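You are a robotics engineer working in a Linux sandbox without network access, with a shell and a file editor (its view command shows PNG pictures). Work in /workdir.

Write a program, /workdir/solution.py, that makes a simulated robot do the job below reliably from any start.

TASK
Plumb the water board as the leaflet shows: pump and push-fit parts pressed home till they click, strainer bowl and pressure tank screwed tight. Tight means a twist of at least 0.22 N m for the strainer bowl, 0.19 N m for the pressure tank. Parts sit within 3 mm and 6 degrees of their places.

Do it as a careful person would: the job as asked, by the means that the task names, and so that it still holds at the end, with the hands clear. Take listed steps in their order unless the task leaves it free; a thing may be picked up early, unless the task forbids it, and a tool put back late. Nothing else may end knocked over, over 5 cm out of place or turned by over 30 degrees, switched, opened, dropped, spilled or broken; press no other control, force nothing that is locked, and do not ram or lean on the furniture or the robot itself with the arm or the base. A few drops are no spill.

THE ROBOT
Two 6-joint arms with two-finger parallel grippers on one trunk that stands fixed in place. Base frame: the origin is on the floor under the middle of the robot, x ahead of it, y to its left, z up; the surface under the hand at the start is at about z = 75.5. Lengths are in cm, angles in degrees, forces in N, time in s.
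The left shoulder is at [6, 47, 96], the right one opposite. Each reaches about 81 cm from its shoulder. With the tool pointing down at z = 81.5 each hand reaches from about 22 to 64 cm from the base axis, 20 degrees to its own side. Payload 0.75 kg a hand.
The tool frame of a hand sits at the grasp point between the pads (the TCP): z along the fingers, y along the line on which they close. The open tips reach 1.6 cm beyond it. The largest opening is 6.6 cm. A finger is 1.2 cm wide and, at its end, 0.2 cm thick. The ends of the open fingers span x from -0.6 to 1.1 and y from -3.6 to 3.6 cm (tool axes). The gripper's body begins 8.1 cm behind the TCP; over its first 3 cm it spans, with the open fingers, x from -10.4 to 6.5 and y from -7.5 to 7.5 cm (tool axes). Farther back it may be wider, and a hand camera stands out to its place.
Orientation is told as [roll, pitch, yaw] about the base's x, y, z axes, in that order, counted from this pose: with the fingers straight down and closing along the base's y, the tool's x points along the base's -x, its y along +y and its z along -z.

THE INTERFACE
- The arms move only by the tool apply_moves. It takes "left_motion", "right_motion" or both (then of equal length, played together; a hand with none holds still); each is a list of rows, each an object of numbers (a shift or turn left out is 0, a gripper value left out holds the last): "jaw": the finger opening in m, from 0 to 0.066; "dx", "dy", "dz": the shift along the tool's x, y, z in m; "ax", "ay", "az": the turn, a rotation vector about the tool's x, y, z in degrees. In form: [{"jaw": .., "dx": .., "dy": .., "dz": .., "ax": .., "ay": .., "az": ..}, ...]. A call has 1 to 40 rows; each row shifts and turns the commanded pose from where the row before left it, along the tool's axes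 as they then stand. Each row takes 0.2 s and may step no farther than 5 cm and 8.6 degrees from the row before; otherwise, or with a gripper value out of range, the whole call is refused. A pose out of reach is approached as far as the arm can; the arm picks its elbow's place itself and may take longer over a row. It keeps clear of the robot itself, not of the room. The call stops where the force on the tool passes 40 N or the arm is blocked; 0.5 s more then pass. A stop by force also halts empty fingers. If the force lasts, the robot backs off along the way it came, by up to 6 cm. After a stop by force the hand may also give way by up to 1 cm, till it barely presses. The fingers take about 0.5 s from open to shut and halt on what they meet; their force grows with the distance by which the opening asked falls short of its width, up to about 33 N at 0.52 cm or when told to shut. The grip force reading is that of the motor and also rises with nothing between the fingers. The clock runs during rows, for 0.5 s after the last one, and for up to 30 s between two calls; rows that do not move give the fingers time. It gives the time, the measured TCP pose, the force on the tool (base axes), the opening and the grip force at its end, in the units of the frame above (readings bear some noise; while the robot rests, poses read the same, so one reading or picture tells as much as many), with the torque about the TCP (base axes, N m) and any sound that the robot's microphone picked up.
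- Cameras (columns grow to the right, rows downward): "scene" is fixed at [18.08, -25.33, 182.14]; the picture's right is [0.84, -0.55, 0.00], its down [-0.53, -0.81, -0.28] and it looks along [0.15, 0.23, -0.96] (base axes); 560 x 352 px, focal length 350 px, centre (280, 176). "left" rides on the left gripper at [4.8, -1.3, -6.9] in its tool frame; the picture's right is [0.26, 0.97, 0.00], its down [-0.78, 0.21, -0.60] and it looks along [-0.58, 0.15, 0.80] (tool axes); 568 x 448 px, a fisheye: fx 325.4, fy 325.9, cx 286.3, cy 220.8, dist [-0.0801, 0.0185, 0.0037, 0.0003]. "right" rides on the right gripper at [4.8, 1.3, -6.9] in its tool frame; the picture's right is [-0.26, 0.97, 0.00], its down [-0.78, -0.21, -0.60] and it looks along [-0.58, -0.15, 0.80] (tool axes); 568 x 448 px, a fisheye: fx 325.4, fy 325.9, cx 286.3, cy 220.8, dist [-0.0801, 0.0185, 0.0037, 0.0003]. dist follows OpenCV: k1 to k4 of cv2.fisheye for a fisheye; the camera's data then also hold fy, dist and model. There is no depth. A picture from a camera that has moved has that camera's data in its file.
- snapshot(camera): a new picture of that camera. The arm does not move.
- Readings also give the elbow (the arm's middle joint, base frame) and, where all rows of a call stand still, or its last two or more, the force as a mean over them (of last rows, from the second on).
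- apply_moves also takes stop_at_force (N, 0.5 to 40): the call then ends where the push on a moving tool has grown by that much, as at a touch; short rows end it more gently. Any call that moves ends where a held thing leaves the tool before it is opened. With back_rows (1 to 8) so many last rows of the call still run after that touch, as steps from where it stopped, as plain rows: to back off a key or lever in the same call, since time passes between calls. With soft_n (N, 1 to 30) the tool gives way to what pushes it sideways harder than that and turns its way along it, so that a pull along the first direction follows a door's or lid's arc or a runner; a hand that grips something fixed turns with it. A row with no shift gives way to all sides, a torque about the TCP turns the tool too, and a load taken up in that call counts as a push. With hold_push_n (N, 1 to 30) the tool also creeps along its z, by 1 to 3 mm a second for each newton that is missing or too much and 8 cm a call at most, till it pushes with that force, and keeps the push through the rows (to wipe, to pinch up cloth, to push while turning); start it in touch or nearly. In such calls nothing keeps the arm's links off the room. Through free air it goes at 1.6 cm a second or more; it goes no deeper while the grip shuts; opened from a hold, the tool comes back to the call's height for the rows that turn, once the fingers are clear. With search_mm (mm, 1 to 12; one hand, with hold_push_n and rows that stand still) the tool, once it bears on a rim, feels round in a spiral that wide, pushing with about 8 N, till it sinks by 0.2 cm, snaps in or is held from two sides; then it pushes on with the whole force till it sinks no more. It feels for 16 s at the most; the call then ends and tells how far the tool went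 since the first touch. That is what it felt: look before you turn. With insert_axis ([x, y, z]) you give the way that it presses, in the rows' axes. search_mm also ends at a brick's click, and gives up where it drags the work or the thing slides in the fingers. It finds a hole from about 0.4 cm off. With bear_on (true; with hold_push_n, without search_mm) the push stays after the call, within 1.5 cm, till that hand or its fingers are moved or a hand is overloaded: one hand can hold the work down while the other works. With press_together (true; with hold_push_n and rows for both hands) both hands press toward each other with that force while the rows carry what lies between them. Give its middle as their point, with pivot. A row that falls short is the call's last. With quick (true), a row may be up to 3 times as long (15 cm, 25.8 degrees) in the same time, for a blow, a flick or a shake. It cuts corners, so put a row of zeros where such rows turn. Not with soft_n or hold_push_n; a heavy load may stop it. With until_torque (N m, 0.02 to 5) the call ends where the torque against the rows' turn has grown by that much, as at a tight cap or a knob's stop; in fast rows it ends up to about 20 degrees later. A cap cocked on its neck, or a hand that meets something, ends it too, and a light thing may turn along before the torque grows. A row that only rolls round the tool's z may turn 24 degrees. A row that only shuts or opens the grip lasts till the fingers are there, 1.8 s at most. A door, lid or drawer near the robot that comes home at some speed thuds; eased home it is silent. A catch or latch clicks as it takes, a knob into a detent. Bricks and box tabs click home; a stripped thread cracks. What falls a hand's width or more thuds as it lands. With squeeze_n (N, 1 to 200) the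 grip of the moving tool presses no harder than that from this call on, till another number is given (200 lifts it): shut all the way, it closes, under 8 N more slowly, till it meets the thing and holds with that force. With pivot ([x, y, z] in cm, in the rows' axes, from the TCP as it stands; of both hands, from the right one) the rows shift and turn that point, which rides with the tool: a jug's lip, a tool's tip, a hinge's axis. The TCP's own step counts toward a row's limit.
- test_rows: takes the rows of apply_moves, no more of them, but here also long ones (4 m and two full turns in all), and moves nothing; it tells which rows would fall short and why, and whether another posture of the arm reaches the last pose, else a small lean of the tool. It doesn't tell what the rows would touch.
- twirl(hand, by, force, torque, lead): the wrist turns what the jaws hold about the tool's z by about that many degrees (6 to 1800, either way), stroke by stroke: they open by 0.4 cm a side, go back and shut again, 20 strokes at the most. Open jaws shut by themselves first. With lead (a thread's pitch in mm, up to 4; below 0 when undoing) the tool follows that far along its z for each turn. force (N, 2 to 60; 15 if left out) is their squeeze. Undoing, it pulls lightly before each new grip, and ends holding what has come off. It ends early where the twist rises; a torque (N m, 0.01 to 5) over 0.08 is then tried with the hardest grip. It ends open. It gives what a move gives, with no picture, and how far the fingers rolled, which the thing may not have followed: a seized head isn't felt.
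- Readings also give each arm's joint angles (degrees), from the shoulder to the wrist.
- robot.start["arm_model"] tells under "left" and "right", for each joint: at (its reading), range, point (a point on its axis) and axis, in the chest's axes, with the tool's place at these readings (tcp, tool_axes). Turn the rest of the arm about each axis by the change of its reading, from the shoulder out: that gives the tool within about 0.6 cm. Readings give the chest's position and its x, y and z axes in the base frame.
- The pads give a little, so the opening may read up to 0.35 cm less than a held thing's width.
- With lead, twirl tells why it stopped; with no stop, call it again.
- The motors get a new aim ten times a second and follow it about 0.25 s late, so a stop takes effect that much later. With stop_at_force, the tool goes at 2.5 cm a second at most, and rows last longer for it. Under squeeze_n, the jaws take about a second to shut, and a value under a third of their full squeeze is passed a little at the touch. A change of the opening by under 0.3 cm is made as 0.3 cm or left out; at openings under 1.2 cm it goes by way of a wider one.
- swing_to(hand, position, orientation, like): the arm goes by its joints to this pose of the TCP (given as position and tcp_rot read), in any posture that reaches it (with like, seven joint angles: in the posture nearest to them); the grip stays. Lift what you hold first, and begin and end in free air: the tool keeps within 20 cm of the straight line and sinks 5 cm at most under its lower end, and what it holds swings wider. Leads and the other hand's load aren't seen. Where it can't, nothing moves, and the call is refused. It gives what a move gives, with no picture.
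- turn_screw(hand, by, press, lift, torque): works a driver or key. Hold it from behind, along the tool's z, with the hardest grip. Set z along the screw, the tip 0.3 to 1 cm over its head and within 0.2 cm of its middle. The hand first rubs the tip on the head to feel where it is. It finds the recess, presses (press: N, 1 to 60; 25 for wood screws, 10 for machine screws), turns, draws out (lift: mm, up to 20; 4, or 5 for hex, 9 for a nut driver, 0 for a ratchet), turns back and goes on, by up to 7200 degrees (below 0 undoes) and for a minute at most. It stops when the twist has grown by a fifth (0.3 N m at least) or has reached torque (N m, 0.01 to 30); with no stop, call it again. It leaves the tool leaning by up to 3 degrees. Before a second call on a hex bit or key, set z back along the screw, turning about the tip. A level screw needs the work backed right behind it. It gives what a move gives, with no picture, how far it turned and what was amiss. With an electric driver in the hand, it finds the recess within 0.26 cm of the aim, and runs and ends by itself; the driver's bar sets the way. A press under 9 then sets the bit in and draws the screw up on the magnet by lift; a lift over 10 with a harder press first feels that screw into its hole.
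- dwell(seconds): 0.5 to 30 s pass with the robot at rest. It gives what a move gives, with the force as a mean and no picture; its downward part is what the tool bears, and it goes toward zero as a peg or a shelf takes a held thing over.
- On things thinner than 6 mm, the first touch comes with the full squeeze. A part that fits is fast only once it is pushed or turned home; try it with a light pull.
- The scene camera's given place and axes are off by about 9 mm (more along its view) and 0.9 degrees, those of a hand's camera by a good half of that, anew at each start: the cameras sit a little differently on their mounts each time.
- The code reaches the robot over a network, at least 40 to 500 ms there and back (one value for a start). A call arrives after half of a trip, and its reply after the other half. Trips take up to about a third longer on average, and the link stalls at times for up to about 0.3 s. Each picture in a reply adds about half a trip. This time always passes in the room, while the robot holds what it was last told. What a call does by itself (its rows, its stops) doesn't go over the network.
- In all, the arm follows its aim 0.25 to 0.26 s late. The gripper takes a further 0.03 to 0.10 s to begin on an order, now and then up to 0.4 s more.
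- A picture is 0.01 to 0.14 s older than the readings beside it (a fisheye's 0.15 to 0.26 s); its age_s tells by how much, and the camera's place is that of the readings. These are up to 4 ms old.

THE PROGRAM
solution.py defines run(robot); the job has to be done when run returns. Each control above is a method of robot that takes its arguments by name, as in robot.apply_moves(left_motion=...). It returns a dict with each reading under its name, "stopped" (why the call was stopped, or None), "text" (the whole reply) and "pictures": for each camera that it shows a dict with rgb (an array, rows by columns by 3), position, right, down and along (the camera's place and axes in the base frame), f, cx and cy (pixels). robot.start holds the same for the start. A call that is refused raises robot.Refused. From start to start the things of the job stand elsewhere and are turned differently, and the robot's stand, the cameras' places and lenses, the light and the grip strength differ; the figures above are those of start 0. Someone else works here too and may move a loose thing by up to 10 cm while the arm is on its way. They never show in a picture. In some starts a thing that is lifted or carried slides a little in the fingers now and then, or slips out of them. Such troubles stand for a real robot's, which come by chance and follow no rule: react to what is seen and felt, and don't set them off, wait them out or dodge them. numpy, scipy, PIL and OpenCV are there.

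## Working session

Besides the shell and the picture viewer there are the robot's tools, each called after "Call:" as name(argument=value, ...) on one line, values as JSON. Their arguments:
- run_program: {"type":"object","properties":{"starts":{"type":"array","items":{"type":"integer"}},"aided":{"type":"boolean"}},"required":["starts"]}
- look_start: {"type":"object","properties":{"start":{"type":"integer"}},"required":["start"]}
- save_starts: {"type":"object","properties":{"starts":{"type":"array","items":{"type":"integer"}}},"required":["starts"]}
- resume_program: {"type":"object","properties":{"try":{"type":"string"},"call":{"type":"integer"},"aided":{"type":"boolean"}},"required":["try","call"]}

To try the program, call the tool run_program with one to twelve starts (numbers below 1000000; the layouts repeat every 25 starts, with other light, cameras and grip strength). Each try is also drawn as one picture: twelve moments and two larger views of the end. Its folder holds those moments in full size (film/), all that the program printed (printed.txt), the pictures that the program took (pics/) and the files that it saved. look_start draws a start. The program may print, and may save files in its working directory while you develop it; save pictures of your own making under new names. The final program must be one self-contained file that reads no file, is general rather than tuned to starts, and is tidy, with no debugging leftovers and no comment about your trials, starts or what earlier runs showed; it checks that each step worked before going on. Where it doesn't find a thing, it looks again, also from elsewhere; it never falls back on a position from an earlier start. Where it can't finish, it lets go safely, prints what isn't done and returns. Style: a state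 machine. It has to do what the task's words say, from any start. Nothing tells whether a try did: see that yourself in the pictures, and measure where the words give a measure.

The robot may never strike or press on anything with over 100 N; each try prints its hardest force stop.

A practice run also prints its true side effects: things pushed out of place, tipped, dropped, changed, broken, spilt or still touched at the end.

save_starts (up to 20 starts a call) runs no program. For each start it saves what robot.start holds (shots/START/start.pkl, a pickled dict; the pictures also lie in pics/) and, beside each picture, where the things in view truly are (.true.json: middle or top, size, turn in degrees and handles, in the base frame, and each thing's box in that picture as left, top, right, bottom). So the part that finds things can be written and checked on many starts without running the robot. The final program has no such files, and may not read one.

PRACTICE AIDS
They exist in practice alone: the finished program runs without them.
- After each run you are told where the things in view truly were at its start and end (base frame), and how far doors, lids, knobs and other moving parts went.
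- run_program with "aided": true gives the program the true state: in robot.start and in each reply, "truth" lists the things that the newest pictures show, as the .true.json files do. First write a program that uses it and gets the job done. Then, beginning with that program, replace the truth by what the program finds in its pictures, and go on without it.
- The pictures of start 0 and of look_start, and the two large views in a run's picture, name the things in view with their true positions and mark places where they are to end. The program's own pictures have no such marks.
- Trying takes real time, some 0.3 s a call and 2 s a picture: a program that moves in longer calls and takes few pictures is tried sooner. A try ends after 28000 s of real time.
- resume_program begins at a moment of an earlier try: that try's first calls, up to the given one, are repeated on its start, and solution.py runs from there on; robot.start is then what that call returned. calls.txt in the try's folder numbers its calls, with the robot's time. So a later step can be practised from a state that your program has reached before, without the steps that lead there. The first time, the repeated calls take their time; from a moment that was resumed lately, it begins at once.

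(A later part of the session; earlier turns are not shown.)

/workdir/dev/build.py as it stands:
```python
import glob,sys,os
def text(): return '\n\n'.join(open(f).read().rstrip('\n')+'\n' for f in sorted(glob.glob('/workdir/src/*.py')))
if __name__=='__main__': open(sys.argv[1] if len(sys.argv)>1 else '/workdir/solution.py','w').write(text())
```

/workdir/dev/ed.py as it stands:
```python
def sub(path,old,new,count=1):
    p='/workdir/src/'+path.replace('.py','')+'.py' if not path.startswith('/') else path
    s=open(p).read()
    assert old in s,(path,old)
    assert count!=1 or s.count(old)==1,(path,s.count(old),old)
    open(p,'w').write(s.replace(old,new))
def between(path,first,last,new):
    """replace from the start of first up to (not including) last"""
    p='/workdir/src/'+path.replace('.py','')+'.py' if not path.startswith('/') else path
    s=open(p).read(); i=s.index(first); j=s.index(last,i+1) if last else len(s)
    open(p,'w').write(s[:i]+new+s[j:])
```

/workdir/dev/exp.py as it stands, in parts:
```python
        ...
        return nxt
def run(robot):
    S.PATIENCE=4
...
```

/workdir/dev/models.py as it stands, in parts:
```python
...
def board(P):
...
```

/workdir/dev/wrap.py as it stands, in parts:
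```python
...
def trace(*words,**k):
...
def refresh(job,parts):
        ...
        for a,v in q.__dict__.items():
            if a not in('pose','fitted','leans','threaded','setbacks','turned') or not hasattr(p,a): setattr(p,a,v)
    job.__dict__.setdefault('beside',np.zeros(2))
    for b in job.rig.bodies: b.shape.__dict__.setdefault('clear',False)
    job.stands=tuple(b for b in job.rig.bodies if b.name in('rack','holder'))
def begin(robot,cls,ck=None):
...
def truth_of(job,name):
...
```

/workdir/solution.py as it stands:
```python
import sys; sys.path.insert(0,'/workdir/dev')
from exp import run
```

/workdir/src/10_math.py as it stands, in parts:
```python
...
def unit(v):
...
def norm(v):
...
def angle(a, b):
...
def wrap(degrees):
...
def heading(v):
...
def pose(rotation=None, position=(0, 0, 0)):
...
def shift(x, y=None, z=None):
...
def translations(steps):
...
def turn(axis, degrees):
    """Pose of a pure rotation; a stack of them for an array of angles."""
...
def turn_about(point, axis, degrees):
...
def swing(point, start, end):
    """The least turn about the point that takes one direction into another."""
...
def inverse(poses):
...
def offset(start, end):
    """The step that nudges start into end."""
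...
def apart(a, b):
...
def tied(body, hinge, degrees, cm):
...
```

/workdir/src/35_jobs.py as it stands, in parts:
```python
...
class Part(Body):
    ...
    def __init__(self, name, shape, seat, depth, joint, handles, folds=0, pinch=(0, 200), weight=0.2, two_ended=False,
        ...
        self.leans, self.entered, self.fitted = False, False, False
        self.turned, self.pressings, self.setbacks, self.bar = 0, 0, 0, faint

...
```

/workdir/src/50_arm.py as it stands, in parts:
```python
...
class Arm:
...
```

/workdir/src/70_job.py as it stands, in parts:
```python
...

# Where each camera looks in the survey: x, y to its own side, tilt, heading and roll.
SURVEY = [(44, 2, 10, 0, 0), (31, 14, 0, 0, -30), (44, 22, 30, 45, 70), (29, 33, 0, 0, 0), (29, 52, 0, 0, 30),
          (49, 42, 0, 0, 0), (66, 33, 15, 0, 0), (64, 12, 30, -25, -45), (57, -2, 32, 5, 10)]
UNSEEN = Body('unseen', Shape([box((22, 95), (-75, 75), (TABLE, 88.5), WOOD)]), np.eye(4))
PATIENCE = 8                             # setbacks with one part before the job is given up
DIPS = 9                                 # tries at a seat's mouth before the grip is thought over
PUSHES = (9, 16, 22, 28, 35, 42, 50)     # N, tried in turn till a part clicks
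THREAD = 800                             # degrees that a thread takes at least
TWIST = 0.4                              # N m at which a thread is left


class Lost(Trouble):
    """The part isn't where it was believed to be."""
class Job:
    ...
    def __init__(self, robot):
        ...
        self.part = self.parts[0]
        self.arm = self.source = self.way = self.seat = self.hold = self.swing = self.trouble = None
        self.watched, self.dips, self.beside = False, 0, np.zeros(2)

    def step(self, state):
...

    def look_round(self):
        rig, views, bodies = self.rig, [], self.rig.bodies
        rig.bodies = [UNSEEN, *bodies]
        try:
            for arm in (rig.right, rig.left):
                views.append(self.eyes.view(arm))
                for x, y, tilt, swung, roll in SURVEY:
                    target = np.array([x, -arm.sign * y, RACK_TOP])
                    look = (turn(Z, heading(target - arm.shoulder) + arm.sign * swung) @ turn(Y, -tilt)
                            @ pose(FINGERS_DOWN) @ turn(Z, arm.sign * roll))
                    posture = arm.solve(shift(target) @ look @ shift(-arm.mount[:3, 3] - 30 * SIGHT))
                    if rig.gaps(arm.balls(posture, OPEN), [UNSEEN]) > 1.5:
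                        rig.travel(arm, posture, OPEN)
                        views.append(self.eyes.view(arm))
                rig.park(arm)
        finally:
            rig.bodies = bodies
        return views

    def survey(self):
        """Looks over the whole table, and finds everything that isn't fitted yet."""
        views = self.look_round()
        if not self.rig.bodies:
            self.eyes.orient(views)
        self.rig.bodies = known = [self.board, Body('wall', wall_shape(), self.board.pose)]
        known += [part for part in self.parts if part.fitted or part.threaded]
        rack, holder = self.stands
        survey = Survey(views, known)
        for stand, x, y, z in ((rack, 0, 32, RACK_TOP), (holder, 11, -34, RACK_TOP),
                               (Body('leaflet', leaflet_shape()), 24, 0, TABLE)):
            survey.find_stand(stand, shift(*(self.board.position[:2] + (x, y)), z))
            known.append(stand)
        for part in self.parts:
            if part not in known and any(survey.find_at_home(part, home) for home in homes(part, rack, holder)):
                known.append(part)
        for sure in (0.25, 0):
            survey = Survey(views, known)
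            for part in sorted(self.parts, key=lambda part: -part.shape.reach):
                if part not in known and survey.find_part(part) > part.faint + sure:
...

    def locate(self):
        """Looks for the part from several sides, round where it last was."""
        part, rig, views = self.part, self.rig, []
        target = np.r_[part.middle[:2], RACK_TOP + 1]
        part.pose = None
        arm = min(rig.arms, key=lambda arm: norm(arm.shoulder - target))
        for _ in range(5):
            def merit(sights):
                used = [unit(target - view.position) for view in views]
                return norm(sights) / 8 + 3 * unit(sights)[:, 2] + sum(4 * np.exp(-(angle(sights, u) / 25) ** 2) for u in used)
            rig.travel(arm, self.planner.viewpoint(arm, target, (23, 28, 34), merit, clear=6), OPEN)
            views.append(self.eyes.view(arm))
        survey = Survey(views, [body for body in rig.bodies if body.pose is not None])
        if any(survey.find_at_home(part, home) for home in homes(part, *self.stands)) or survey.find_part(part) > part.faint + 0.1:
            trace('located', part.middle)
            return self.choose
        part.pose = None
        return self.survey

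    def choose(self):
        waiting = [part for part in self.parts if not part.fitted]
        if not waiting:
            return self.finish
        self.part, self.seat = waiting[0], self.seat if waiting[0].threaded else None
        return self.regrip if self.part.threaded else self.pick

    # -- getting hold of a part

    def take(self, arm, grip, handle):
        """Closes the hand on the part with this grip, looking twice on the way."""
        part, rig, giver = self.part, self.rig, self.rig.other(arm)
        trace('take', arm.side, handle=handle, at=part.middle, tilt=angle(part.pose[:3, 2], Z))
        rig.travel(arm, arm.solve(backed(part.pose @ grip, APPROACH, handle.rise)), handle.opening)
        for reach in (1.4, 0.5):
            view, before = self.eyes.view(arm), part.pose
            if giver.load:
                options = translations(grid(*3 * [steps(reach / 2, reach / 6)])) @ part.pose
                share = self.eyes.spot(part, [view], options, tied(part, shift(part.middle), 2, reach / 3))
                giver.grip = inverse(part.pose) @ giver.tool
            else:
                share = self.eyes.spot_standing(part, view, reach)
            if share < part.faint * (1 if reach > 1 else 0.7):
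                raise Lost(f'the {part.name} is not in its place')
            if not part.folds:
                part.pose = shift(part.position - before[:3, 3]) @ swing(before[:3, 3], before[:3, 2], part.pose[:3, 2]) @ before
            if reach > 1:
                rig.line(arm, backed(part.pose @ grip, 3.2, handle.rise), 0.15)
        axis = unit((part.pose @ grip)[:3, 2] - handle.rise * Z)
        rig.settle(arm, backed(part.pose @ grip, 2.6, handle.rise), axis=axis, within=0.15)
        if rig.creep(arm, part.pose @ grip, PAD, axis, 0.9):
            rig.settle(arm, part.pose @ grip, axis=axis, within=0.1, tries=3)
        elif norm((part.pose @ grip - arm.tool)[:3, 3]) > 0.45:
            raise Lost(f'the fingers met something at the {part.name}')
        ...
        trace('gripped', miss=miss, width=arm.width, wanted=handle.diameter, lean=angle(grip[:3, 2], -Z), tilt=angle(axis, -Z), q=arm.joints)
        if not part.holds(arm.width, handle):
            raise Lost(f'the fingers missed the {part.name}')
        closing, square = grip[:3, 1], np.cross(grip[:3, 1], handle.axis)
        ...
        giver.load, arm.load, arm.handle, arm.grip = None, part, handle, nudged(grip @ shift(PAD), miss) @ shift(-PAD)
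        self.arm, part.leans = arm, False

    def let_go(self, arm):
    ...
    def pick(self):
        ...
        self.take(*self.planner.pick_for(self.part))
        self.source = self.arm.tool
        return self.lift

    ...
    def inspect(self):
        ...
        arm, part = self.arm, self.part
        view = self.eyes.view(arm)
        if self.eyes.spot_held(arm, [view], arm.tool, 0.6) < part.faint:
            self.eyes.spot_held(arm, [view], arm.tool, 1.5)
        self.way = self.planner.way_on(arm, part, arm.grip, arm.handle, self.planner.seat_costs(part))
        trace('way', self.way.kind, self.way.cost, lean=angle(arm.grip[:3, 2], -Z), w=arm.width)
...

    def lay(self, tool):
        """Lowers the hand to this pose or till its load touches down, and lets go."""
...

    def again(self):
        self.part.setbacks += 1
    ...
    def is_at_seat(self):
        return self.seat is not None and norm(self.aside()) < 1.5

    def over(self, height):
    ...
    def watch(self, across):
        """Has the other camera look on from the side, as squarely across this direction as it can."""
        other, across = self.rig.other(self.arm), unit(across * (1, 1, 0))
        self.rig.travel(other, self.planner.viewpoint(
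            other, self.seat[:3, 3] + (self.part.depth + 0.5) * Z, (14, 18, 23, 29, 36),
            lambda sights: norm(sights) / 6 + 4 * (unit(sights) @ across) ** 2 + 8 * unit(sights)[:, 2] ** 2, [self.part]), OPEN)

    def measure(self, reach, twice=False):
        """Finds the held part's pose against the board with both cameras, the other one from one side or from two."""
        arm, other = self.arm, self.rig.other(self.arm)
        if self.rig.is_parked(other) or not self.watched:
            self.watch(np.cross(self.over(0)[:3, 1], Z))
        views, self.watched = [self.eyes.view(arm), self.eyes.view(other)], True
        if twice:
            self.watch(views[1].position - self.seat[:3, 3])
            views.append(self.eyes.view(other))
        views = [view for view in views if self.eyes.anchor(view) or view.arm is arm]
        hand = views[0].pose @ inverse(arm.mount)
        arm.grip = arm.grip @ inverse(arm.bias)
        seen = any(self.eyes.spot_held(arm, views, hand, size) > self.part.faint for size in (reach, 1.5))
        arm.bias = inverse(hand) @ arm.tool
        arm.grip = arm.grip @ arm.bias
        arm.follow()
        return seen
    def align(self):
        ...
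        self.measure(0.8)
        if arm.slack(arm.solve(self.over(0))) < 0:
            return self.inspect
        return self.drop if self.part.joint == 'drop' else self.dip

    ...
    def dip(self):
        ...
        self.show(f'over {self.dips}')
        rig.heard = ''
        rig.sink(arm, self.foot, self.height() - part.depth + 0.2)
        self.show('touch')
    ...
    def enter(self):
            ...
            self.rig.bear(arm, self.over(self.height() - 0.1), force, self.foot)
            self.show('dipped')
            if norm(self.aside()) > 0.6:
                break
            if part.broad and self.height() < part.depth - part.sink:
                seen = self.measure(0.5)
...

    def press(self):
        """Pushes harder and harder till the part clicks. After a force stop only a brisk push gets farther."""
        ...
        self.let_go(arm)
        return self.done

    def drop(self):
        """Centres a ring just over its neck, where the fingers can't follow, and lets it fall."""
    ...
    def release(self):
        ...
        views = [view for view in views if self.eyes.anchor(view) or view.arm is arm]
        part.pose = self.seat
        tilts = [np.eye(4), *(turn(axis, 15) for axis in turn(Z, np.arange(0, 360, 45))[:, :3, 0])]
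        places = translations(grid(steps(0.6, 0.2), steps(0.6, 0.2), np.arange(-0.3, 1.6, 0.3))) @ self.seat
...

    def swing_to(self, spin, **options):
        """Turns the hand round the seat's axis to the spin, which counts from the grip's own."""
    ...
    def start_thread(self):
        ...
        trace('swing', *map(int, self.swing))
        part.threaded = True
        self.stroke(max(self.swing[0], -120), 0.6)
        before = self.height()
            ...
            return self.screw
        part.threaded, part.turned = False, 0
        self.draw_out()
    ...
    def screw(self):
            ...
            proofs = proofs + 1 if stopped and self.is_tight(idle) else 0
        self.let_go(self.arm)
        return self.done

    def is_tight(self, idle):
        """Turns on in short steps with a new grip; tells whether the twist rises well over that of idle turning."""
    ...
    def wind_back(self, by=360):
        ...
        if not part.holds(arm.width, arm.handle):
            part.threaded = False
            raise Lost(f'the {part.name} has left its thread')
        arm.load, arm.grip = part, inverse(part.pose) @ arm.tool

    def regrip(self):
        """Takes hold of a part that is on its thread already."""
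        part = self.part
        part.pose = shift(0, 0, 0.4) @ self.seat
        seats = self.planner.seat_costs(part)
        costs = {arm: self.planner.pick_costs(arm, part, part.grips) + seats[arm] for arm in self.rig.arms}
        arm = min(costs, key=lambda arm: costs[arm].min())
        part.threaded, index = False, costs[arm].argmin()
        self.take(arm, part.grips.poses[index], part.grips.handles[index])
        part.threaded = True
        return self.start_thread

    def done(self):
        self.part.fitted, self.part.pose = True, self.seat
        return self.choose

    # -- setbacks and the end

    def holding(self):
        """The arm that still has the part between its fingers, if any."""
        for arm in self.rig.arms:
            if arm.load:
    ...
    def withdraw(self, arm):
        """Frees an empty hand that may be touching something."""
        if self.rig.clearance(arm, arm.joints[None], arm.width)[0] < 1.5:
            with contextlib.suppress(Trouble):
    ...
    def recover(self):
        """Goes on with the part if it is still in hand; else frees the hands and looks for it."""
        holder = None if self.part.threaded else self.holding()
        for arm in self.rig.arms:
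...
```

```bash
cd /workdir && cat > tmp/e42.py <<'EOF'
import sys; sys.path.insert(0,'dev')
from ed import *
J='70_job'
sub('35_jobs',"self.turned, self.pressings, self.setbacks, self.bar = 0, 0, 0, faint","self.turned, self.setbacks, self.bar = 0, 0, faint")
between(J,"# Where each camera looks","class Lost",'''# Where each camera looks in the survey: x, y to its own side, tilt, heading and roll.
SURVEY = np.array([(44, 2, 10, 0, 0), (31, 14, 0, 0, -30), (44, 22, 30, 45, 70), (29, 33, 0, 0, 0), (29, 52, 0, 0, 30),
                   (49, 42, 0, 0, 0), (66, 33, 15, 0, 0), (64, 12, 30, -25, -45), (57, -2, 32, 5, 10)])
UNSEEN = Body('unseen', Shape([box((22, 95), (-75, 75), (TABLE, 88.5), WOOD)]), np.eye(4))
PATIENCE = 12                            # setbacks with one part before the job is given up
DIPS = 9                                 # tries at a seat's mouth before the grip is thought over
THREAD = 800                             # degrees that a thread takes at least
TWIST = 0.4                              # N m at which a thread is left


''')
sub(J,"self.swing = self.trouble = None","self.swing = self.last_seen = self.trouble = None")
between(J,"    def look_round(self):","    def survey(self):",'''    def look_round(self):
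        """Views of the whole table, from other places after each setback."""
        rig, views, random = self.rig, [], np.random.default_rng(self.part.setbacks)
        with rig.minding(UNSEEN):
            for arm in (rig.right, rig.left):
                views.append(self.eyes.view(arm))
                changes = random.normal(size=SURVEY.shape) * (2, 4, 5, 15, 20) * (self.part.setbacks > 0)
                for x, y, tilt, swung, roll in SURVEY + changes:
                    target = np.array([x, -arm.sign * y, RACK_TOP])
                    look = (turn(Z, heading(target - arm.shoulder) + arm.sign * swung) @ turn(Y, -tilt)
                            @ pose(FINGERS_DOWN) @ turn(Z, arm.sign * roll))
                    posture = arm.solve(shift(target) @ look @ shift(-arm.mount[:3, 3] - 30 * SIGHT))
                    if arm.slack(posture) > 1 and rig.gaps(arm.balls(posture, OPEN), [UNSEEN]) > 1.5:
                        with contextlib.suppress(NoWay):
                            rig.travel(arm, posture, OPEN)
                            views.append(self.eyes.view(arm))
                rig.park(arm)
        return views

    def look_at(self, place):
        """Views of a place from five sides."""
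        rig, views, target = self.rig, [], np.r_[place[:2], RACK_TOP + 1]
        arm = min(rig.arms, key=lambda arm: norm(arm.shoulder - target))
        side = turn(Z, 137.5 * self.part.setbacks)[:3, 0]

        def merit(sights):
            used = sum(4 * np.exp(-(angle(sights, target - view.position) / 25) ** 2) for view in views)
            return norm(sights) / 8 + unit(sights) @ (3 * Z + side) + used

        space = Body('unseen', Shape([upright(0, 0, -3, 1.5 * self.part.shape.reach, 11, WOOD)]), shift(target))
        with rig.minding(space):
            for _ in range(5):
                with contextlib.suppress(NoWay):
                    rig.travel(arm, self.planner.viewpoint(arm, target, (23, 28, 34), merit, [space], 6), OPEN)
                    views.append(self.eyes.view(arm))
        return views

''')
sub(J,"if part.fitted or part.threaded]","if part.fitted or part.entered]")
between(J,"    def locate(self):","    # -- getting hold",'''    def locate(self):
        """Looks for the part round where it last was: on its stand, lying about, or in its seat."""
        part = self.part
        if part.pose is not None:
            self.last_seen, part.pose = part.middle, None
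        if self.last_seen is None:
            return self.survey
        views = self.look_at(self.last_seen)
        survey = Survey(views, [body for body in self.rig.bodies if body.pose is not None])
        if not any(survey.find_at_home(part, home) for home in homes(part, *self.stands)):
            share, lying = survey.find_part(part), part.pose
            if self.seat is not None and self.eyes.spot_seated(part, views, self.seat) > max(share, part.faint):
                return self.judge
            part.pose = lying if share > part.faint + 0.1 else None
        if part.pose is None:
            return self.survey
        trace('located', part.middle)
        if norm(part.middle - self.last_seen) > 1:
            part.bar = part.faint
        return self.pick

    def choose(self):
        """Turns to the first part that isn't fitted yet."""
        waiting = [part for part in self.parts if not part.fitted]
        if not waiting:
            return self.finish
        if waiting[0] is not self.part:
            self.part, self.seat, self.last_seen = waiting[0], None, None
            for arm in self.rig.arms:
                arm.tried = []
        return self.regrip if self.part.entered else self.pick

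''')
between(J,"        trace('take', arm.side","        axis = unit((part.pose",'''        trace('take', arm.side, handle=handle, at=part.middle, tilt=angle(part.pose[:3, 2], Z))
        arm.tried.append(part.pose @ grip)
        rig.travel(arm, arm.solve(backed(part.pose @ grip, APPROACH, handle.rise)), handle.opening)
        level = part.middle[2]
        for reach in (1.4, 0.5):
            view, before = self.eyes.view(arm), part.pose
            if giver.load:
                options = translations(grid(*3 * [steps(reach / 2, reach / 6)])) @ part.pose
                share = self.eyes.spot(part, [view], options, tied(part, shift(part.middle), 2, reach / 3))
            else:
                share = self.eyes.spot_standing(part, view, reach, level)
            if share < part.bar * (1 if reach > 1 else 0.7):
                part.pose, part.bar = before, 0.7 * part.bar
                raise Lost(f'the {part.name} is not in its place')
            if not part.folds:
                part.pose = shift(part.position - before[:3, 3]) @ swing(before[:3, 3], before[:3, 2], part.pose[:3, 2]) @ before
            if giver.load:
                giver.grip = inverse(part.pose) @ giver.tool
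            if reach > 1:
                rig.line(arm, backed(part.pose @ grip, 3.2, handle.rise), 0.15)
''')
sub(J,"        if not part.holds(arm.width, handle):\n            raise Lost(f'the fingers missed","        if not part.holds(arm.width, handle) or handle.use != SHIFT and arm.width < handle.diameter - 0.4:\n            raise Lost(f'the fingers missed")
sub(J,"        self.arm, part.leans = arm, False\n","        self.arm, arm.bias, part.leans = arm, np.eye(4), False\n")
sub(J,"        self.source = self.arm.tool\n","        self.source, self.part.turned = self.part.pose, 0\n")
sub(J,"""        view = self.eyes.view(arm)
        if self.eyes.spot_held(arm, [view], arm.tool, 0.6) < part.faint:
            self.eyes.spot_held(arm, [view], arm.tool, 1.5)
""","""        self.eyes.spot_held(arm, [self.eyes.view(arm)], arm.tool, 0.6)
""")
between(J,"    def lay(self, tool):","    def again(self):",'''    def lay(self, place):
        """Lowers the part to this pose or till it touches down, and lets go."""
        arm, tool = self.arm, place @ self.arm.grip
        self.rig.travel(arm, arm.solve(shift(0, 0, HOVER) @ tool))
        self.rig.creep(arm, shift(0, 0, -0.3) @ tool, PAD, -Z, 0.9)
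        trace('laid', miss=offset(tool, arm.tool), F=arm.force)
        self.part.pose = place
        self.let_go(arm)

    def set_down(self):
        """Lays the part where it can be picked up better."""
        self.lay(self.way.place)
        return self.again

''')
sub(J,"""        return self.seat is not None and norm(self.aside()) < 1.5
""","""        return self.seat is not None and self.part.pose is not None and norm(self.aside()) < 1.5

    def is_in(self):
        \"\"\"Whether the part stands upright in its seat's mouth.\"\"\"
        part = self.part
        return (self.is_at_seat() and norm(self.aside()) < 0.35 and -0.8 < self.height() < part.depth - part.sink
                and angle(part.pose[:3, 2], Z) < 8)

    def has_clicked(self):
        return self.part.joint == 'push' and self.is_at_seat() and 'snap' in self.rig.heard
""")
between(J,"        other, across = self.rig.other","        views = [view for view in views if self.eyes.anchor(view) or view.arm is arm]\n        hand",'''        other, across = self.rig.other(self.arm), unit(across * (1, 1, 0))

        def merit(sights):
            return norm(sights) / 6 + 4 * (unit(sights) @ across) ** 2 + 8 * unit(sights)[:, 2] ** 2

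        with contextlib.suppress(NoWay):
            mouth = self.seat[:3, 3] + (self.part.depth + 0.5) * Z
            self.rig.travel(other, self.planner.viewpoint(other, mouth, (14, 18, 23, 29, 36), merit, [self.part]), OPEN)
            self.watched = True

    def measure(self, reach, twice=False):
        """Finds the held part's pose against the board with both cameras, the other one from one side or from two."""
        arm, other, views = self.arm, self.rig.other(self.arm), []
        if self.rig.is_parked(other) or not self.watched:
            self.watch(np.cross(self.over(0)[:3, 1], Z))
        if twice:
            first, tool = self.eyes.view(other), arm.tool
            self.watch(first.position - self.seat[:3, 3])
            views = [first] * bool(apart(tool, arm.tool)[0] < 0.1)
        views = [self.eyes.view(arm), self.eyes.view(other), *views]
''')
sub(J,"seen = any(self.eyes.spot_held(arm, views, hand, size) > self.part.faint for size in (reach, 1.5))","seen = self.eyes.spot_held(arm, views, hand, reach)")
sub(J,"""        self.watched, self.dips, self.beside = False, 0, np.zeros(2)
        self.rig.travel(arm, arm.solve(self.over""","""        self.watched, self.dips, self.beside, self.rig.heard = False, 0, np.zeros(2), ''
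        arm.tried.append(self.over(0))
        self.rig.travel(arm, arm.solve(self.over""")
sub(J,"""        if arm.slack(arm.solve(self.over(0))) < 0:
            return self.inspect
""","""        if arm.slack(arm.solve(self.over(0))) < 0:
            raise NoWay(f'the seat is out of reach as the {self.part.name} is held')
""")
sub(J,"        rig.heard = ''\n        rig.sink","        rig.sink")
sub(J,"""            self.show('dipped')
""","""            self.show('dipped')
            if self.has_clicked():
                return self.press
""")
between(J,"    def press(self):","    def drop(self):",'''    def pushes(self):
        """Forces and tilts to try in turn: ever harder, then rocking a part that may be wedged, then hardest."""
        for force in (9, 16, 22, 28):
            yield force, np.eye(4)
        for way in (0, 180, 90, 270, 45, 225):
            tilt = turn_about(self.seat[:3, 3] + self.part.depth / 2 * Z, turn(Z, way)[:3, 0], 2 if self.part.broad else 3.5)
            yield from ((6, tilt), (27, tilt))
        for force in (6, 35, 42, 50):
            yield force, np.eye(4)

    def press(self):
        """Pushes till the part clicks. After a force stop only a brisk push gets farther."""
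        arm, part, rig, halted = self.arm, self.part, self.rig, False
        part.entered = False
        rig.park(rig.other(arm))
        for force, tilt in self.pushes():
            if self.has_clicked() or self.height() < -0.8 or norm(self.aside()) > 0.8:
                break
            try:
                rig.bear(arm, tilt @ self.over(min(self.height() - 0.1, 0.3)), force, self.foot,
                         1.0 if halted and force > 30 else 0.15)
            except Halted:
                halted = True
                trace('halted')
            self.show(f'F{force}')
        rig.bear(arm, arm.tool, 0, self.foot, 0.4)
        if not self.has_clicked():
            raise Trouble(f'the {part.name} did not click')
        return self.done

''')
between(J,"        part.pose = self.seat\n        tilts","    def swing_to(self",'''        share = self.eyes.spot_seated(part, views, self.seat)
        self.show('rests')
        if share < part.faint:
            raise Lost(f'the {part.name} does not lie in its seat')
        return self.judge

    def judge(self):
        """Goes on with a part that was seen lying free in its seat, or askew on it."""
        if self.is_in():
            return self.regrip if self.part.joint in ('push', 'screw') else self.done
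        self.part.leans = True
        return self.again

''')
sub(J,"        part.threaded = True\n        self.stroke","        part.entered = True\n        self.stroke")
sub(J,"part.threaded, part.turned = False, 0","part.entered, part.turned = False, 0")
sub(J,"        self.let_go(self.arm)\n        return self.done\n\n    def is_tight","        return self.done\n\n    def is_tight")
sub(J,"            part.threaded = False\n            raise Lost","            raise Lost")
between(J,"    def regrip(self):","    # -- setbacks",'''    def regrip(self):
        """Takes a new hold of a part that stands in its seat's mouth or on its thread."""
        part = self.part
        part.pose, part.entered, part.leans = shift(0, 0, np.clip(self.height(), 0, part.depth)) @ self.seat, True, False
        seats = self.planner.seat_costs(part)
        costs = {arm: self.planner.pick_costs(arm, part, part.grips) + seats[arm] for arm in self.rig.arms}
        arm = min(costs, key=lambda arm: costs[arm].min())
        index = costs[arm].argmin()
        if np.isinf(costs[arm][index]):
            raise NoWay(f'the {part.name} is out of reach in its seat')
        self.take(arm, part.grips.poses[index], part.grips.handles[index])
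        self.beside = self.aside()
        return self.start_thread if part.joint == 'screw' else self.press

    def done(self):
        self.part.fitted, self.part.pose = True, self.seat
        if self.arm.load:
            self.let_go(self.arm)
        return self.choose

''')
sub(J,"if self.rig.clearance(arm, arm.joints[None], arm.width)[0] < 1.5:","if self.rig.room(arm) < 1.5:")
between(J,"        holder = None if self.part.threaded","def run(robot)",'''        part, rig = self.part, self.rig
        if self.has_clicked() and not part.fitted:
            return self.done
        part.entered &= not isinstance(self.trouble, Lost)
        holder = None if part.entered or part.fitted else self.holding()
        for arm in rig.arms:
            arm.trim = np.zeros(6)
            if arm is not holder:
                arm.load = None
                self.withdraw(arm)
                with contextlib.suppress(NoWay):
                    rig.park(arm)
        if not holder:
            return self.choose if part.fitted or part.entered else self.locate
        self.arm = holder
        if self.is_at_seat() and -0.8 < self.height() < part.depth - part.sink and part.setbacks % 3:
            return self.look_again
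        return self.lift if rig.room(holder) < 2 else self.inspect

    def look_again(self):
        """Measures a part that is part way in. One that is stuck deep in its socket gets a new grip there."""
        part = self.part
        if self.measure(0.8, twice=True) and self.is_in() and part.joint == 'push' and self.height() < part.depth / 2:
            part.entered = True
            self.let_go(self.arm)
            return self.regrip
        return self.enter

    def finish(self):
        """Lays down what is still in hand, and takes the hands away."""
        part = self.part
        with contextlib.suppress(Trouble):
            self.arm = None if part.entered or part.fitted else self.holding()
            if self.arm:
                self.lift()
                way = self.planner.resting_place(self.arm, part, self.arm.grip, self.arm.width, self.planner.seat_costs(part))
                self.lay(way.place if way.kind else self.source)
        for arm in self.rig.arms:
            if not arm.load or part.entered:
                self.withdraw(arm)
        for arm in sorted(self.rig.arms, key=lambda arm: arm is self.arm):
            with contextlib.suppress(Trouble):
                self.rig.park(arm)


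''')
W='/workdir/dev/wrap.py'
sub(W,"'threaded','setbacks','turned')","'entered','setbacks','turned','bar')")
sub(W,"    job.__dict__.setdefault('beside',np.zeros(2))\n","""    job.__dict__.setdefault('beside',np.zeros(2)); job.__dict__.setdefault('last_seen',None)
    for a in job.rig.arms: a.__dict__.setdefault('tried',[])
    for p in job.parts:
        if 'threaded' in p.__dict__: p.entered=p.__dict__.pop('threaded')
""")
EOF
python3 tmp/e42.py && grep -n "threaded" src/*.py; cat > tmp/sl.py <<'EOF'
import sys; sys.path.insert(0,'tmp')
from ld import *
job=load('040_start0',1042)
for arm in job.rig.arms:
  arm.error*=0; out=[]
  for x,y,tilt,swung,roll in SURVEY:
    target = np.array([x, -arm.sign * y, RACK_TOP])
    look = (turn(Z, heading(target - arm.shoulder) + arm.sign * swung) @ turn(Y, -tilt) @ pose(FINGERS_DOWN) @ turn(Z, arm.sign * roll))
    p = arm.solve(shift(target) @ look @ shift(-arm.stated_mount[:3, 3] - 30 * SIGHT)); job.rig.bodies=[]
    out.append((round(arm.slack(p),1),round(float(job.rig.gaps(arm.balls(p,OPEN))),1)))
  print(out)
EOF
cat tmp/ld.py; ls runs/040_start0/ck | head -3; python3 tmp/sl.py
```

```text
import sys; sys.path.insert(0,'dev')
from wrap import *
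import types; m=types.ModuleType('exp'); sys.modules['exp']=m
class J(Job): pass
m.J=J
def load(run,n): return pickle.load(open(f'runs/{run}/ck/{n}.pkl','rb'))[0]
0.pkl
102.pkl
105.pklTraceback (most recent call last):
  File "/workdir/tmp/sl.py", line 3, in <module>
    job=load('040_start0',1042)
  File "/workdir/tmp/ld.py", line 6, in load
    def load(run,n): return pickle.load(open(f'runs/{run}/ck/{n}.pkl','rb'))[0]
                                        ~~~~^^^^^^^^^^^^^^^^^^^^^^^^^^^^^^^
FileNotFoundError: [Errno 2] No such file or directory: 'runs/040_start0/ck/1042.pkl'
```

```bash
cd /workdir && sed -i 's/1042/42/' tmp/sl.py && python3 tmp/sl.py; python3 -m pyflakes --version 2>&1 | head -1; python3 dev/build.py tmp/built.py; python3 - <<'EOF'
import ast,builtins
src=open('/workdir/tmp/built.py').read(); t=ast.parse(src)
names={n.id for n in ast.walk(t) if isinstance(n,ast.Name) and isinstance(n.ctx,ast.Load)}
defs={n.id for n in ast.walk(t) if isinstance(n,ast.Name) and not isinstance(n.ctx,ast.Load)}|{n.name for n in ast.walk(t) if isinstance(n,(ast.FunctionDef,ast.ClassDef))}|{a.arg for n in ast.walk(t) if isinstance(n,ast.arguments) for a in n.args+n.kwonlyargs+[x for x in (n.vararg,n.kwarg) if x]}|{(a.asname or a.name).split('.')[0] for n in ast.walk(t) if isinstance(n,(ast.Import,ast.ImportFrom)) for a in n.names}|{n.name for n in ast.walk(t) if isinstance(n,ast.ExceptHandler)}
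print('undefined',names-defs-set(dir(builtins)))
attrs={n.attr for n in ast.walk(t) if isinstance(n,ast.Attribute)}
print('unused',[d for d in defs if d and d not in names and d not in attrs])
EOF
(timeout 560 python3 tmp/p2.py 'range(0,13)' > tmp/p2a.txt 2>&1 &  timeout 560 python3 tmp/p2.py 'range(13,25)' > tmp/p2b.txt 2>&1; wait); cat tmp/p2a.txt tmp/p2b.txt | cut -c1-420
```

```text
[(np.float64(40.4), 3.0), (np.float64(36.0), 3.0), (np.float64(27.9), 3.0), (np.float64(23.4), 3.0), (np.float64(18.2), 3.0), (np.float64(35.7), 3.0), (np.float64(48.1), 3.0), (np.float64(33.1), 3.0), (np.float64(21.3), 3.0)]
[(np.float64(40.3), 3.0), (np.float64(36.0), 3.0), (np.float64(28.0), 3.0), (np.float64(23.5), 3.0), (np.float64(18.1), 3.0), (np.float64(35.6), 3.0), (np.float64(47.9), 3.0), (np.float64(33.2), 3.0), (np.float64(21.4), 3.0)]
python3.13: No module named pyflakes
undefined set()
unused ['words', '__len__', 'covariance', 'run', '_']
0 [43. -0.] t18 tank:rF d5.6 4/22 g0.88 lay25@[  4. -48.]t90 | stop:lP d1.2 4/0 g0.40 pass16/10
1 [53.  0.] t15 tank:rF d5.6 3/51 g0.99 fix10/40 | stop:l*F d1.9 7/30 g0.39 lay19@[-11.  -6.]t0 | gauge:lF d4.2 6/50 g1.80 lay27@[1. 9.]t0
2 [53. -5.] t19 short l:r*S d2.4 14/39 g0.09 lay18@[-11. -39.]t0 | stop:lP d1.2 5/10 g0.33 pass16/20 | gauge:lF d4.2 1/10 g1.95 lay23@[-2. 12.]t0
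3 [ 48. -15.] t16 screen:l*F d2.4 15/41 g0.06 r0.7 fix3/41 | long li:rP d1.2 5/10 g0.27 pass15/36 | tank:rF d5.6 3/23 g0.70 lay24@[ -2. -45.]t90 | stop:lP d1.2 4/0 g0.40 pass16/10 | green r:lF d1.2 3/50 g1.52 fix10/50
4 [48.  1.] t47 short l:rP d1.2 7/40 g0.18 pass15/28 | long li:r*P d1.2 9/32 g0.29 pass14/10 | stop:l*P d1.2 9/25 g0.21 pass17/20
5 [ 48. -14.] t29 long li:rP d1.2 5/0 g0.33 pass15/36 | tank:r*F d5.6 6/28 g0.40 lay24@[ -2. -45.]t90 | gauge:lF d4.2 2/30 g2.86 lay17@[-2. 12.]t0 | green r:lF d1.2 3/50 g1.24 fix12/50
6 [43. 10.] t25 stop:l*F d1.8 5/18 g0.23 lay23@[ -9. -16.]t90
7 [54.  9.] t19 short l:rP d2.1 6/40 g0.57 pass15/28 | tank:r*F d5.7 18/55 g0.05 r0.3 lay30@[-11. -47.]t90 | stop:lP d1.2 4/0 g0.40 pass18/40 | gauge:lF d4.2 6/50 g1.60 fix7/50
8 [48. -0.] t24 tank:r*F d5.6 7/34 g0.38 lay22@[ -8. -35.]t90 | stop:lP d1.2 4/0 g0.40 pass16/10
9 [49.  0.] t37 long li:r*P d1.2 8/25 g0.31 pass14/14 | tank:r*F d5.6 9/42 g0.39 lay23@[ -5. -61.]t90 | stop:lP d1.2 5/10 g0.29 pass16/20 | gauge:lF d4.2 6/50 g0.26 fix9/50
10 [48.  5.] t14 tank:rF d5.6 3/34 g1.14 lay24@[ -2. -47.]t90 | stop:lP d1.2 4/1 g0.42 pass16/20
11 [53. -0.] t19 short l:r*S d1.6 31/28 g-0.07 r1.0 lay35@[-12. -27.]t90 | stop:lP d1.2 7/40 g0.19 pass16/30 | gauge:rF d4.2 4/50 g1.75 fix9/50
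12 [43.  0.] t32 short l:r*P d1.2 8/21 g0.45 pass14/28 | stop:lP d1.2 5/10 g0.33 pass16/10
13 [48.  5.] t28 short l:rF d1.2 9/44 g0.11 fix5/44 | tank:r*F d5.6 10/26 g0.18 lay23@[-18. -45.]t90 | stop:l*P d1.2 10/26 g0.15 pass17/20
14 [48.  4.] t34 short l:l*P d2.1 12/48 g0.18 r0.3 lay16@[-11.  48.]t0 | tank:r*F d5.6 11/30 g0.26 lay24@[ -8. -40.]t90 | stop:l*P d1.2 11/32 g0.09 pass16/20
15 [48.  0.] t39 short l:r*P d1.2 8/36 g0.41 pass16/28 | tank:r*F d5.6 8/28 g0.38 lay21@[-18. -45.]t90 | stop:lP d1.2 7/40 g0.19 pass16/20
16 [48. -0.] t35 long li:rP d1.2 8/40 g0.14 pass14/10 | tank:r*F d5.6 8/34 g0.19 lay23@[-11. -27.]t90 | stop:lP d1.2 4/0 g0.40 pass16/20
17 [53. -0.] t29 short l:r*S d2.1 12/46 g0.10 lay19@[-11. -45.]t0 | long li:rP d1.2 4/0 g0.33 pass14/14 | tank:r*S d1.6 16/48 g0.67 lay24@[-11. -41.]t90 | stop:lP d1.2 4/0 g0.40 pass17/30 | gauge:lF d4.2 1/10 g2.81 lay26@[-2.  9.]t0
18 [ 48. -16.] t31 short l:rP d1.2 6/20 g0.20 pass24/130 | tank:r*F d5.6 9/39 g0.43 lay23@[-14. -30.]t90 | stop:l*S d3.3 14/45 g0.29 r1.0 lay33@[-9. 44.]t90 | gauge:lF d4.2 1/20 g2.61 lay21@[-2. 12.]t0 | green r:lF d1.2 1/10 g1.78 lay18@[-2. 18.]t0 | green v:lF d2.2 3/60 g2.48 fix10/60
19 [48.  5.] t21 tank:r*F d5.6 7/40 g0.56 r0.1 lay24@[-11. -44.]t90 | stop:lP d1.2 4/0 g0.40 pass16/20
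20 [48.  5.] t37 short l:r*P d1.2 10/38 g0.26 pass14/31 | tank:r*F d5.6 11/29 g0.31 lay23@[-18. -51.]t90 | stop:lP d1.2 4/0 g0.40 pass16/20
21 [ 48. -15.] t15 tank:rF d5.6 5/44 g0.48 fix11/50 | stop:lP d1.2 6/10 g0.33 pass16/10 | gauge:l*F d4.3 14/59 g0.23 r0.6 lay22@[ 4. 15.]t90 | green r:lF d1.2 4/60 g1.15 fix12/60 | green v:lF d2.2 3/50 g2.43 fix10/50
22 [49.  5.] t45 short l:r*P d1.2 8/30 g0.31 pass14/28 | long li:rP d1.2 4/0 g0.33 pass14/0 | tank:r*F d5.7 16/35 g0.06 r0.3 fix17/57 | stop:l*P d1.2 11/22 g0.06 pass17/20
23 [54.  0.] t31 short l:r*P d1.2 9/41 g0.31 pass16/41 | tank:rF d5.6 2/40 g3.00 fix10/40 | stop:l*S d1.7 12/27 g0.06 r0.6 lay23@[-12.  -4.]t90 | gauge:lF d4.2 1/18 g2.73 lay26@[-2.  9.]t0
24 [ 48. -15.] t17 long li:rP d1.2 4/0 g0.33 pass15/36 | tank:rF d5.6 6/22 g0.45 lay24@[  1. -42.]t90 | stop:lP d1.2 4/0 g0.40 pass16/10 | gauge:r*F d4.3 13/38 g0.14 r1.0 fix4/32 | green r:lF d1.2 4/60 g0.90 fix13/60 | green v:lF d2.2 4/60 g2.54 fix10/60
```

```bash
cd /workdir && for s in 0 3 5 8 9 24; do echo "== $s"; grep -a -A60 "== pick tank" runs/040_start$s/log.txt | grep -a -E "way|swing|take|TROUBLE" | head -6 | sed -E 's/handle=Handle.*at=/at=/' | cut -c1-110; done
```

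```text
== 0
 360 take right at=[64.49 -24.50 76.79] tilt=90.16
 378 way lay 23.83 lean=109.77 w=5.55
 385 take right at=[44.41 -54.17 76.79] tilt=90.00
 400 way fix 8.14 lean=30.23 w=5.49
 400 TROUBLE no clear route for the right arm 
 402 way fix 8.14 lean=30.23 w=5.49
== 3
 327 take right at=[62.64 -36.40 77.02] tilt=97.32
 338 way lay 23.75 lean=119.54 w=5.43
 346 take right at=[40.95 -68.66 76.79] tilt=90.00
 358 way fix 7.59 lean=30.12 w=5.45
 377 swing -110 5 
 380 TROUBLE the right arm stopped in row 3 (right hand): the force on the tool passed its limit at 40 N (the 
== 5
 512 take right at=[70.25 -31.14 76.79] tilt=90.09
 526 way lay 23.18 lean=102.21 w=5.45
 533 take right at=[47.24 -62.48 76.79] tilt=90.00
 545 way fix 7.48 lean=29.89 w=5.45
 566 swing -100 5 
== 8
 311 take right at=[71.50 -28.97 76.79] tilt=90.07
 323 way lay 21.85 lean=109.32 w=5.46
 330 take right at=[31.71 -21.11 76.79] tilt=90.00
 342 way fix 6.90 lean=39.47 w=5.49
 379 swing -130 30 
== 9
 436 take right at=[75.53 -30.60 76.79] tilt=90.11
 452 way lay 21.84 lean=103.51 w=5.51
 459 take right at=[44.56 -53.85 76.79] tilt=90.00
 472 way fix 7.12 lean=39.34 w=5.44
 493 swing -120 35 
== 24
 314 take right at=[67.52 -23.64 76.79] tilt=90.06
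 327 way lay 23.41 lean=99.85 w=5.46
 334 take right at=[46.52 -63.07 76.79] tilt=90.00
 345 way fix 7.75 lean=30.17 w=5.46
 378 swing -110 0 
```

```bash
cd /workdir && cat > dev/exp_full.py <<'EOF'
from wrap import *
import wrap as W, traceback
class J(Job):
    def step(self,state):
        try: nxt=Job.step(self,state)
        except Exception as e:
            trace('CRASH',traceback.format_exc()[-500:].replace('\n',' | ')); self.trouble=Trouble('crash'); self.part.setbacks+=3
            if state==self.finish or self.board.pose is None: return None
            nxt=self.recover if self.part.setbacks<=S.PATIENCE else self.finish
        if nxt==self.finish and not all(p.fitted for p in self.parts) and self.board.pose is not None:
            part=self.part; trace('SKIP',part.name,truth_of(self,part.name.split()[-1]))
            try: self.finish()
            except Exception: trace('CRASH',traceback.format_exc()[-500:].replace('\n',' | '))
            if any(a.load for a in self.rig.arms): return None
            part.fitted=True
            if part.pose is None or part.middle[2]>88: part.pose=shift(0,200,0)
            for p in self.parts:
                if part.name=='pump' and 'link' in p.name or p.name==part.name.replace('riser','valve'): p.fitted=True; p.pose=p.pose if p.pose is not None else shift(0,200,0)
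            return self.choose
        return nxt
def run(robot):
    S.PATIENCE=7
    job,state=begin(robot,J); state=getattr(job,state)
    while state:
        W.enter(job,state); state=job.step(state)
EOF
cp dev/exp_full.py dev/exp.py; cat solution.py; sed -i 's/    def covariance.*//' /dev/null; python3 - <<'EOF'
import sys; sys.path.insert(0,'/workdir/dev')
from ed import *
between('40_fit',"\n    def covariance","\n\ndef edge_scores","")
EOF
tail -16 src/40_fit.py; sed -n '/def look_round/,/def let_go/p' src/70_job.py | sed -n 1,20p >/dev/null; python3 -c "
import sys; sys.path.insert(0,'dev'); import exp; print('ok')"
```

```text
import sys; sys.path.insert(0,'/workdir/dev')
from exp import run
        for thing, step in zip(self.things, np.linalg.solve(self.information, pull).reshape(-1, 6)):
            thing.pose = nudged(thing.pose, step)

    def support(self, body=None, view=None):
        """Share of the expected edges that were found, and the number found."""
        chosen = [o for o in self.outlines if body in (None, o.body) and view in (None, o.view)]
        found = sum(o.weights @ o.found for o in chosen)
        return found / (sum(o.weights.sum() for o in chosen) + 1e-6), found


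def edge_scores(outline, pixels, blur):
    """Mean likeness of the outline at each of a stack of pixel positions."""
    image = outline.view.tones(blur)
    sides = [outline.view.sample(pixels + side * blur * outline.normals, image) for side in (-1, 1)]
    score = outline.likeness(*sides) * outline.view.shows(pixels)
    return score @ outline.weights / outline.weights.sum()
ok
sed: couldn't edit /dev/null: not a regular file
```

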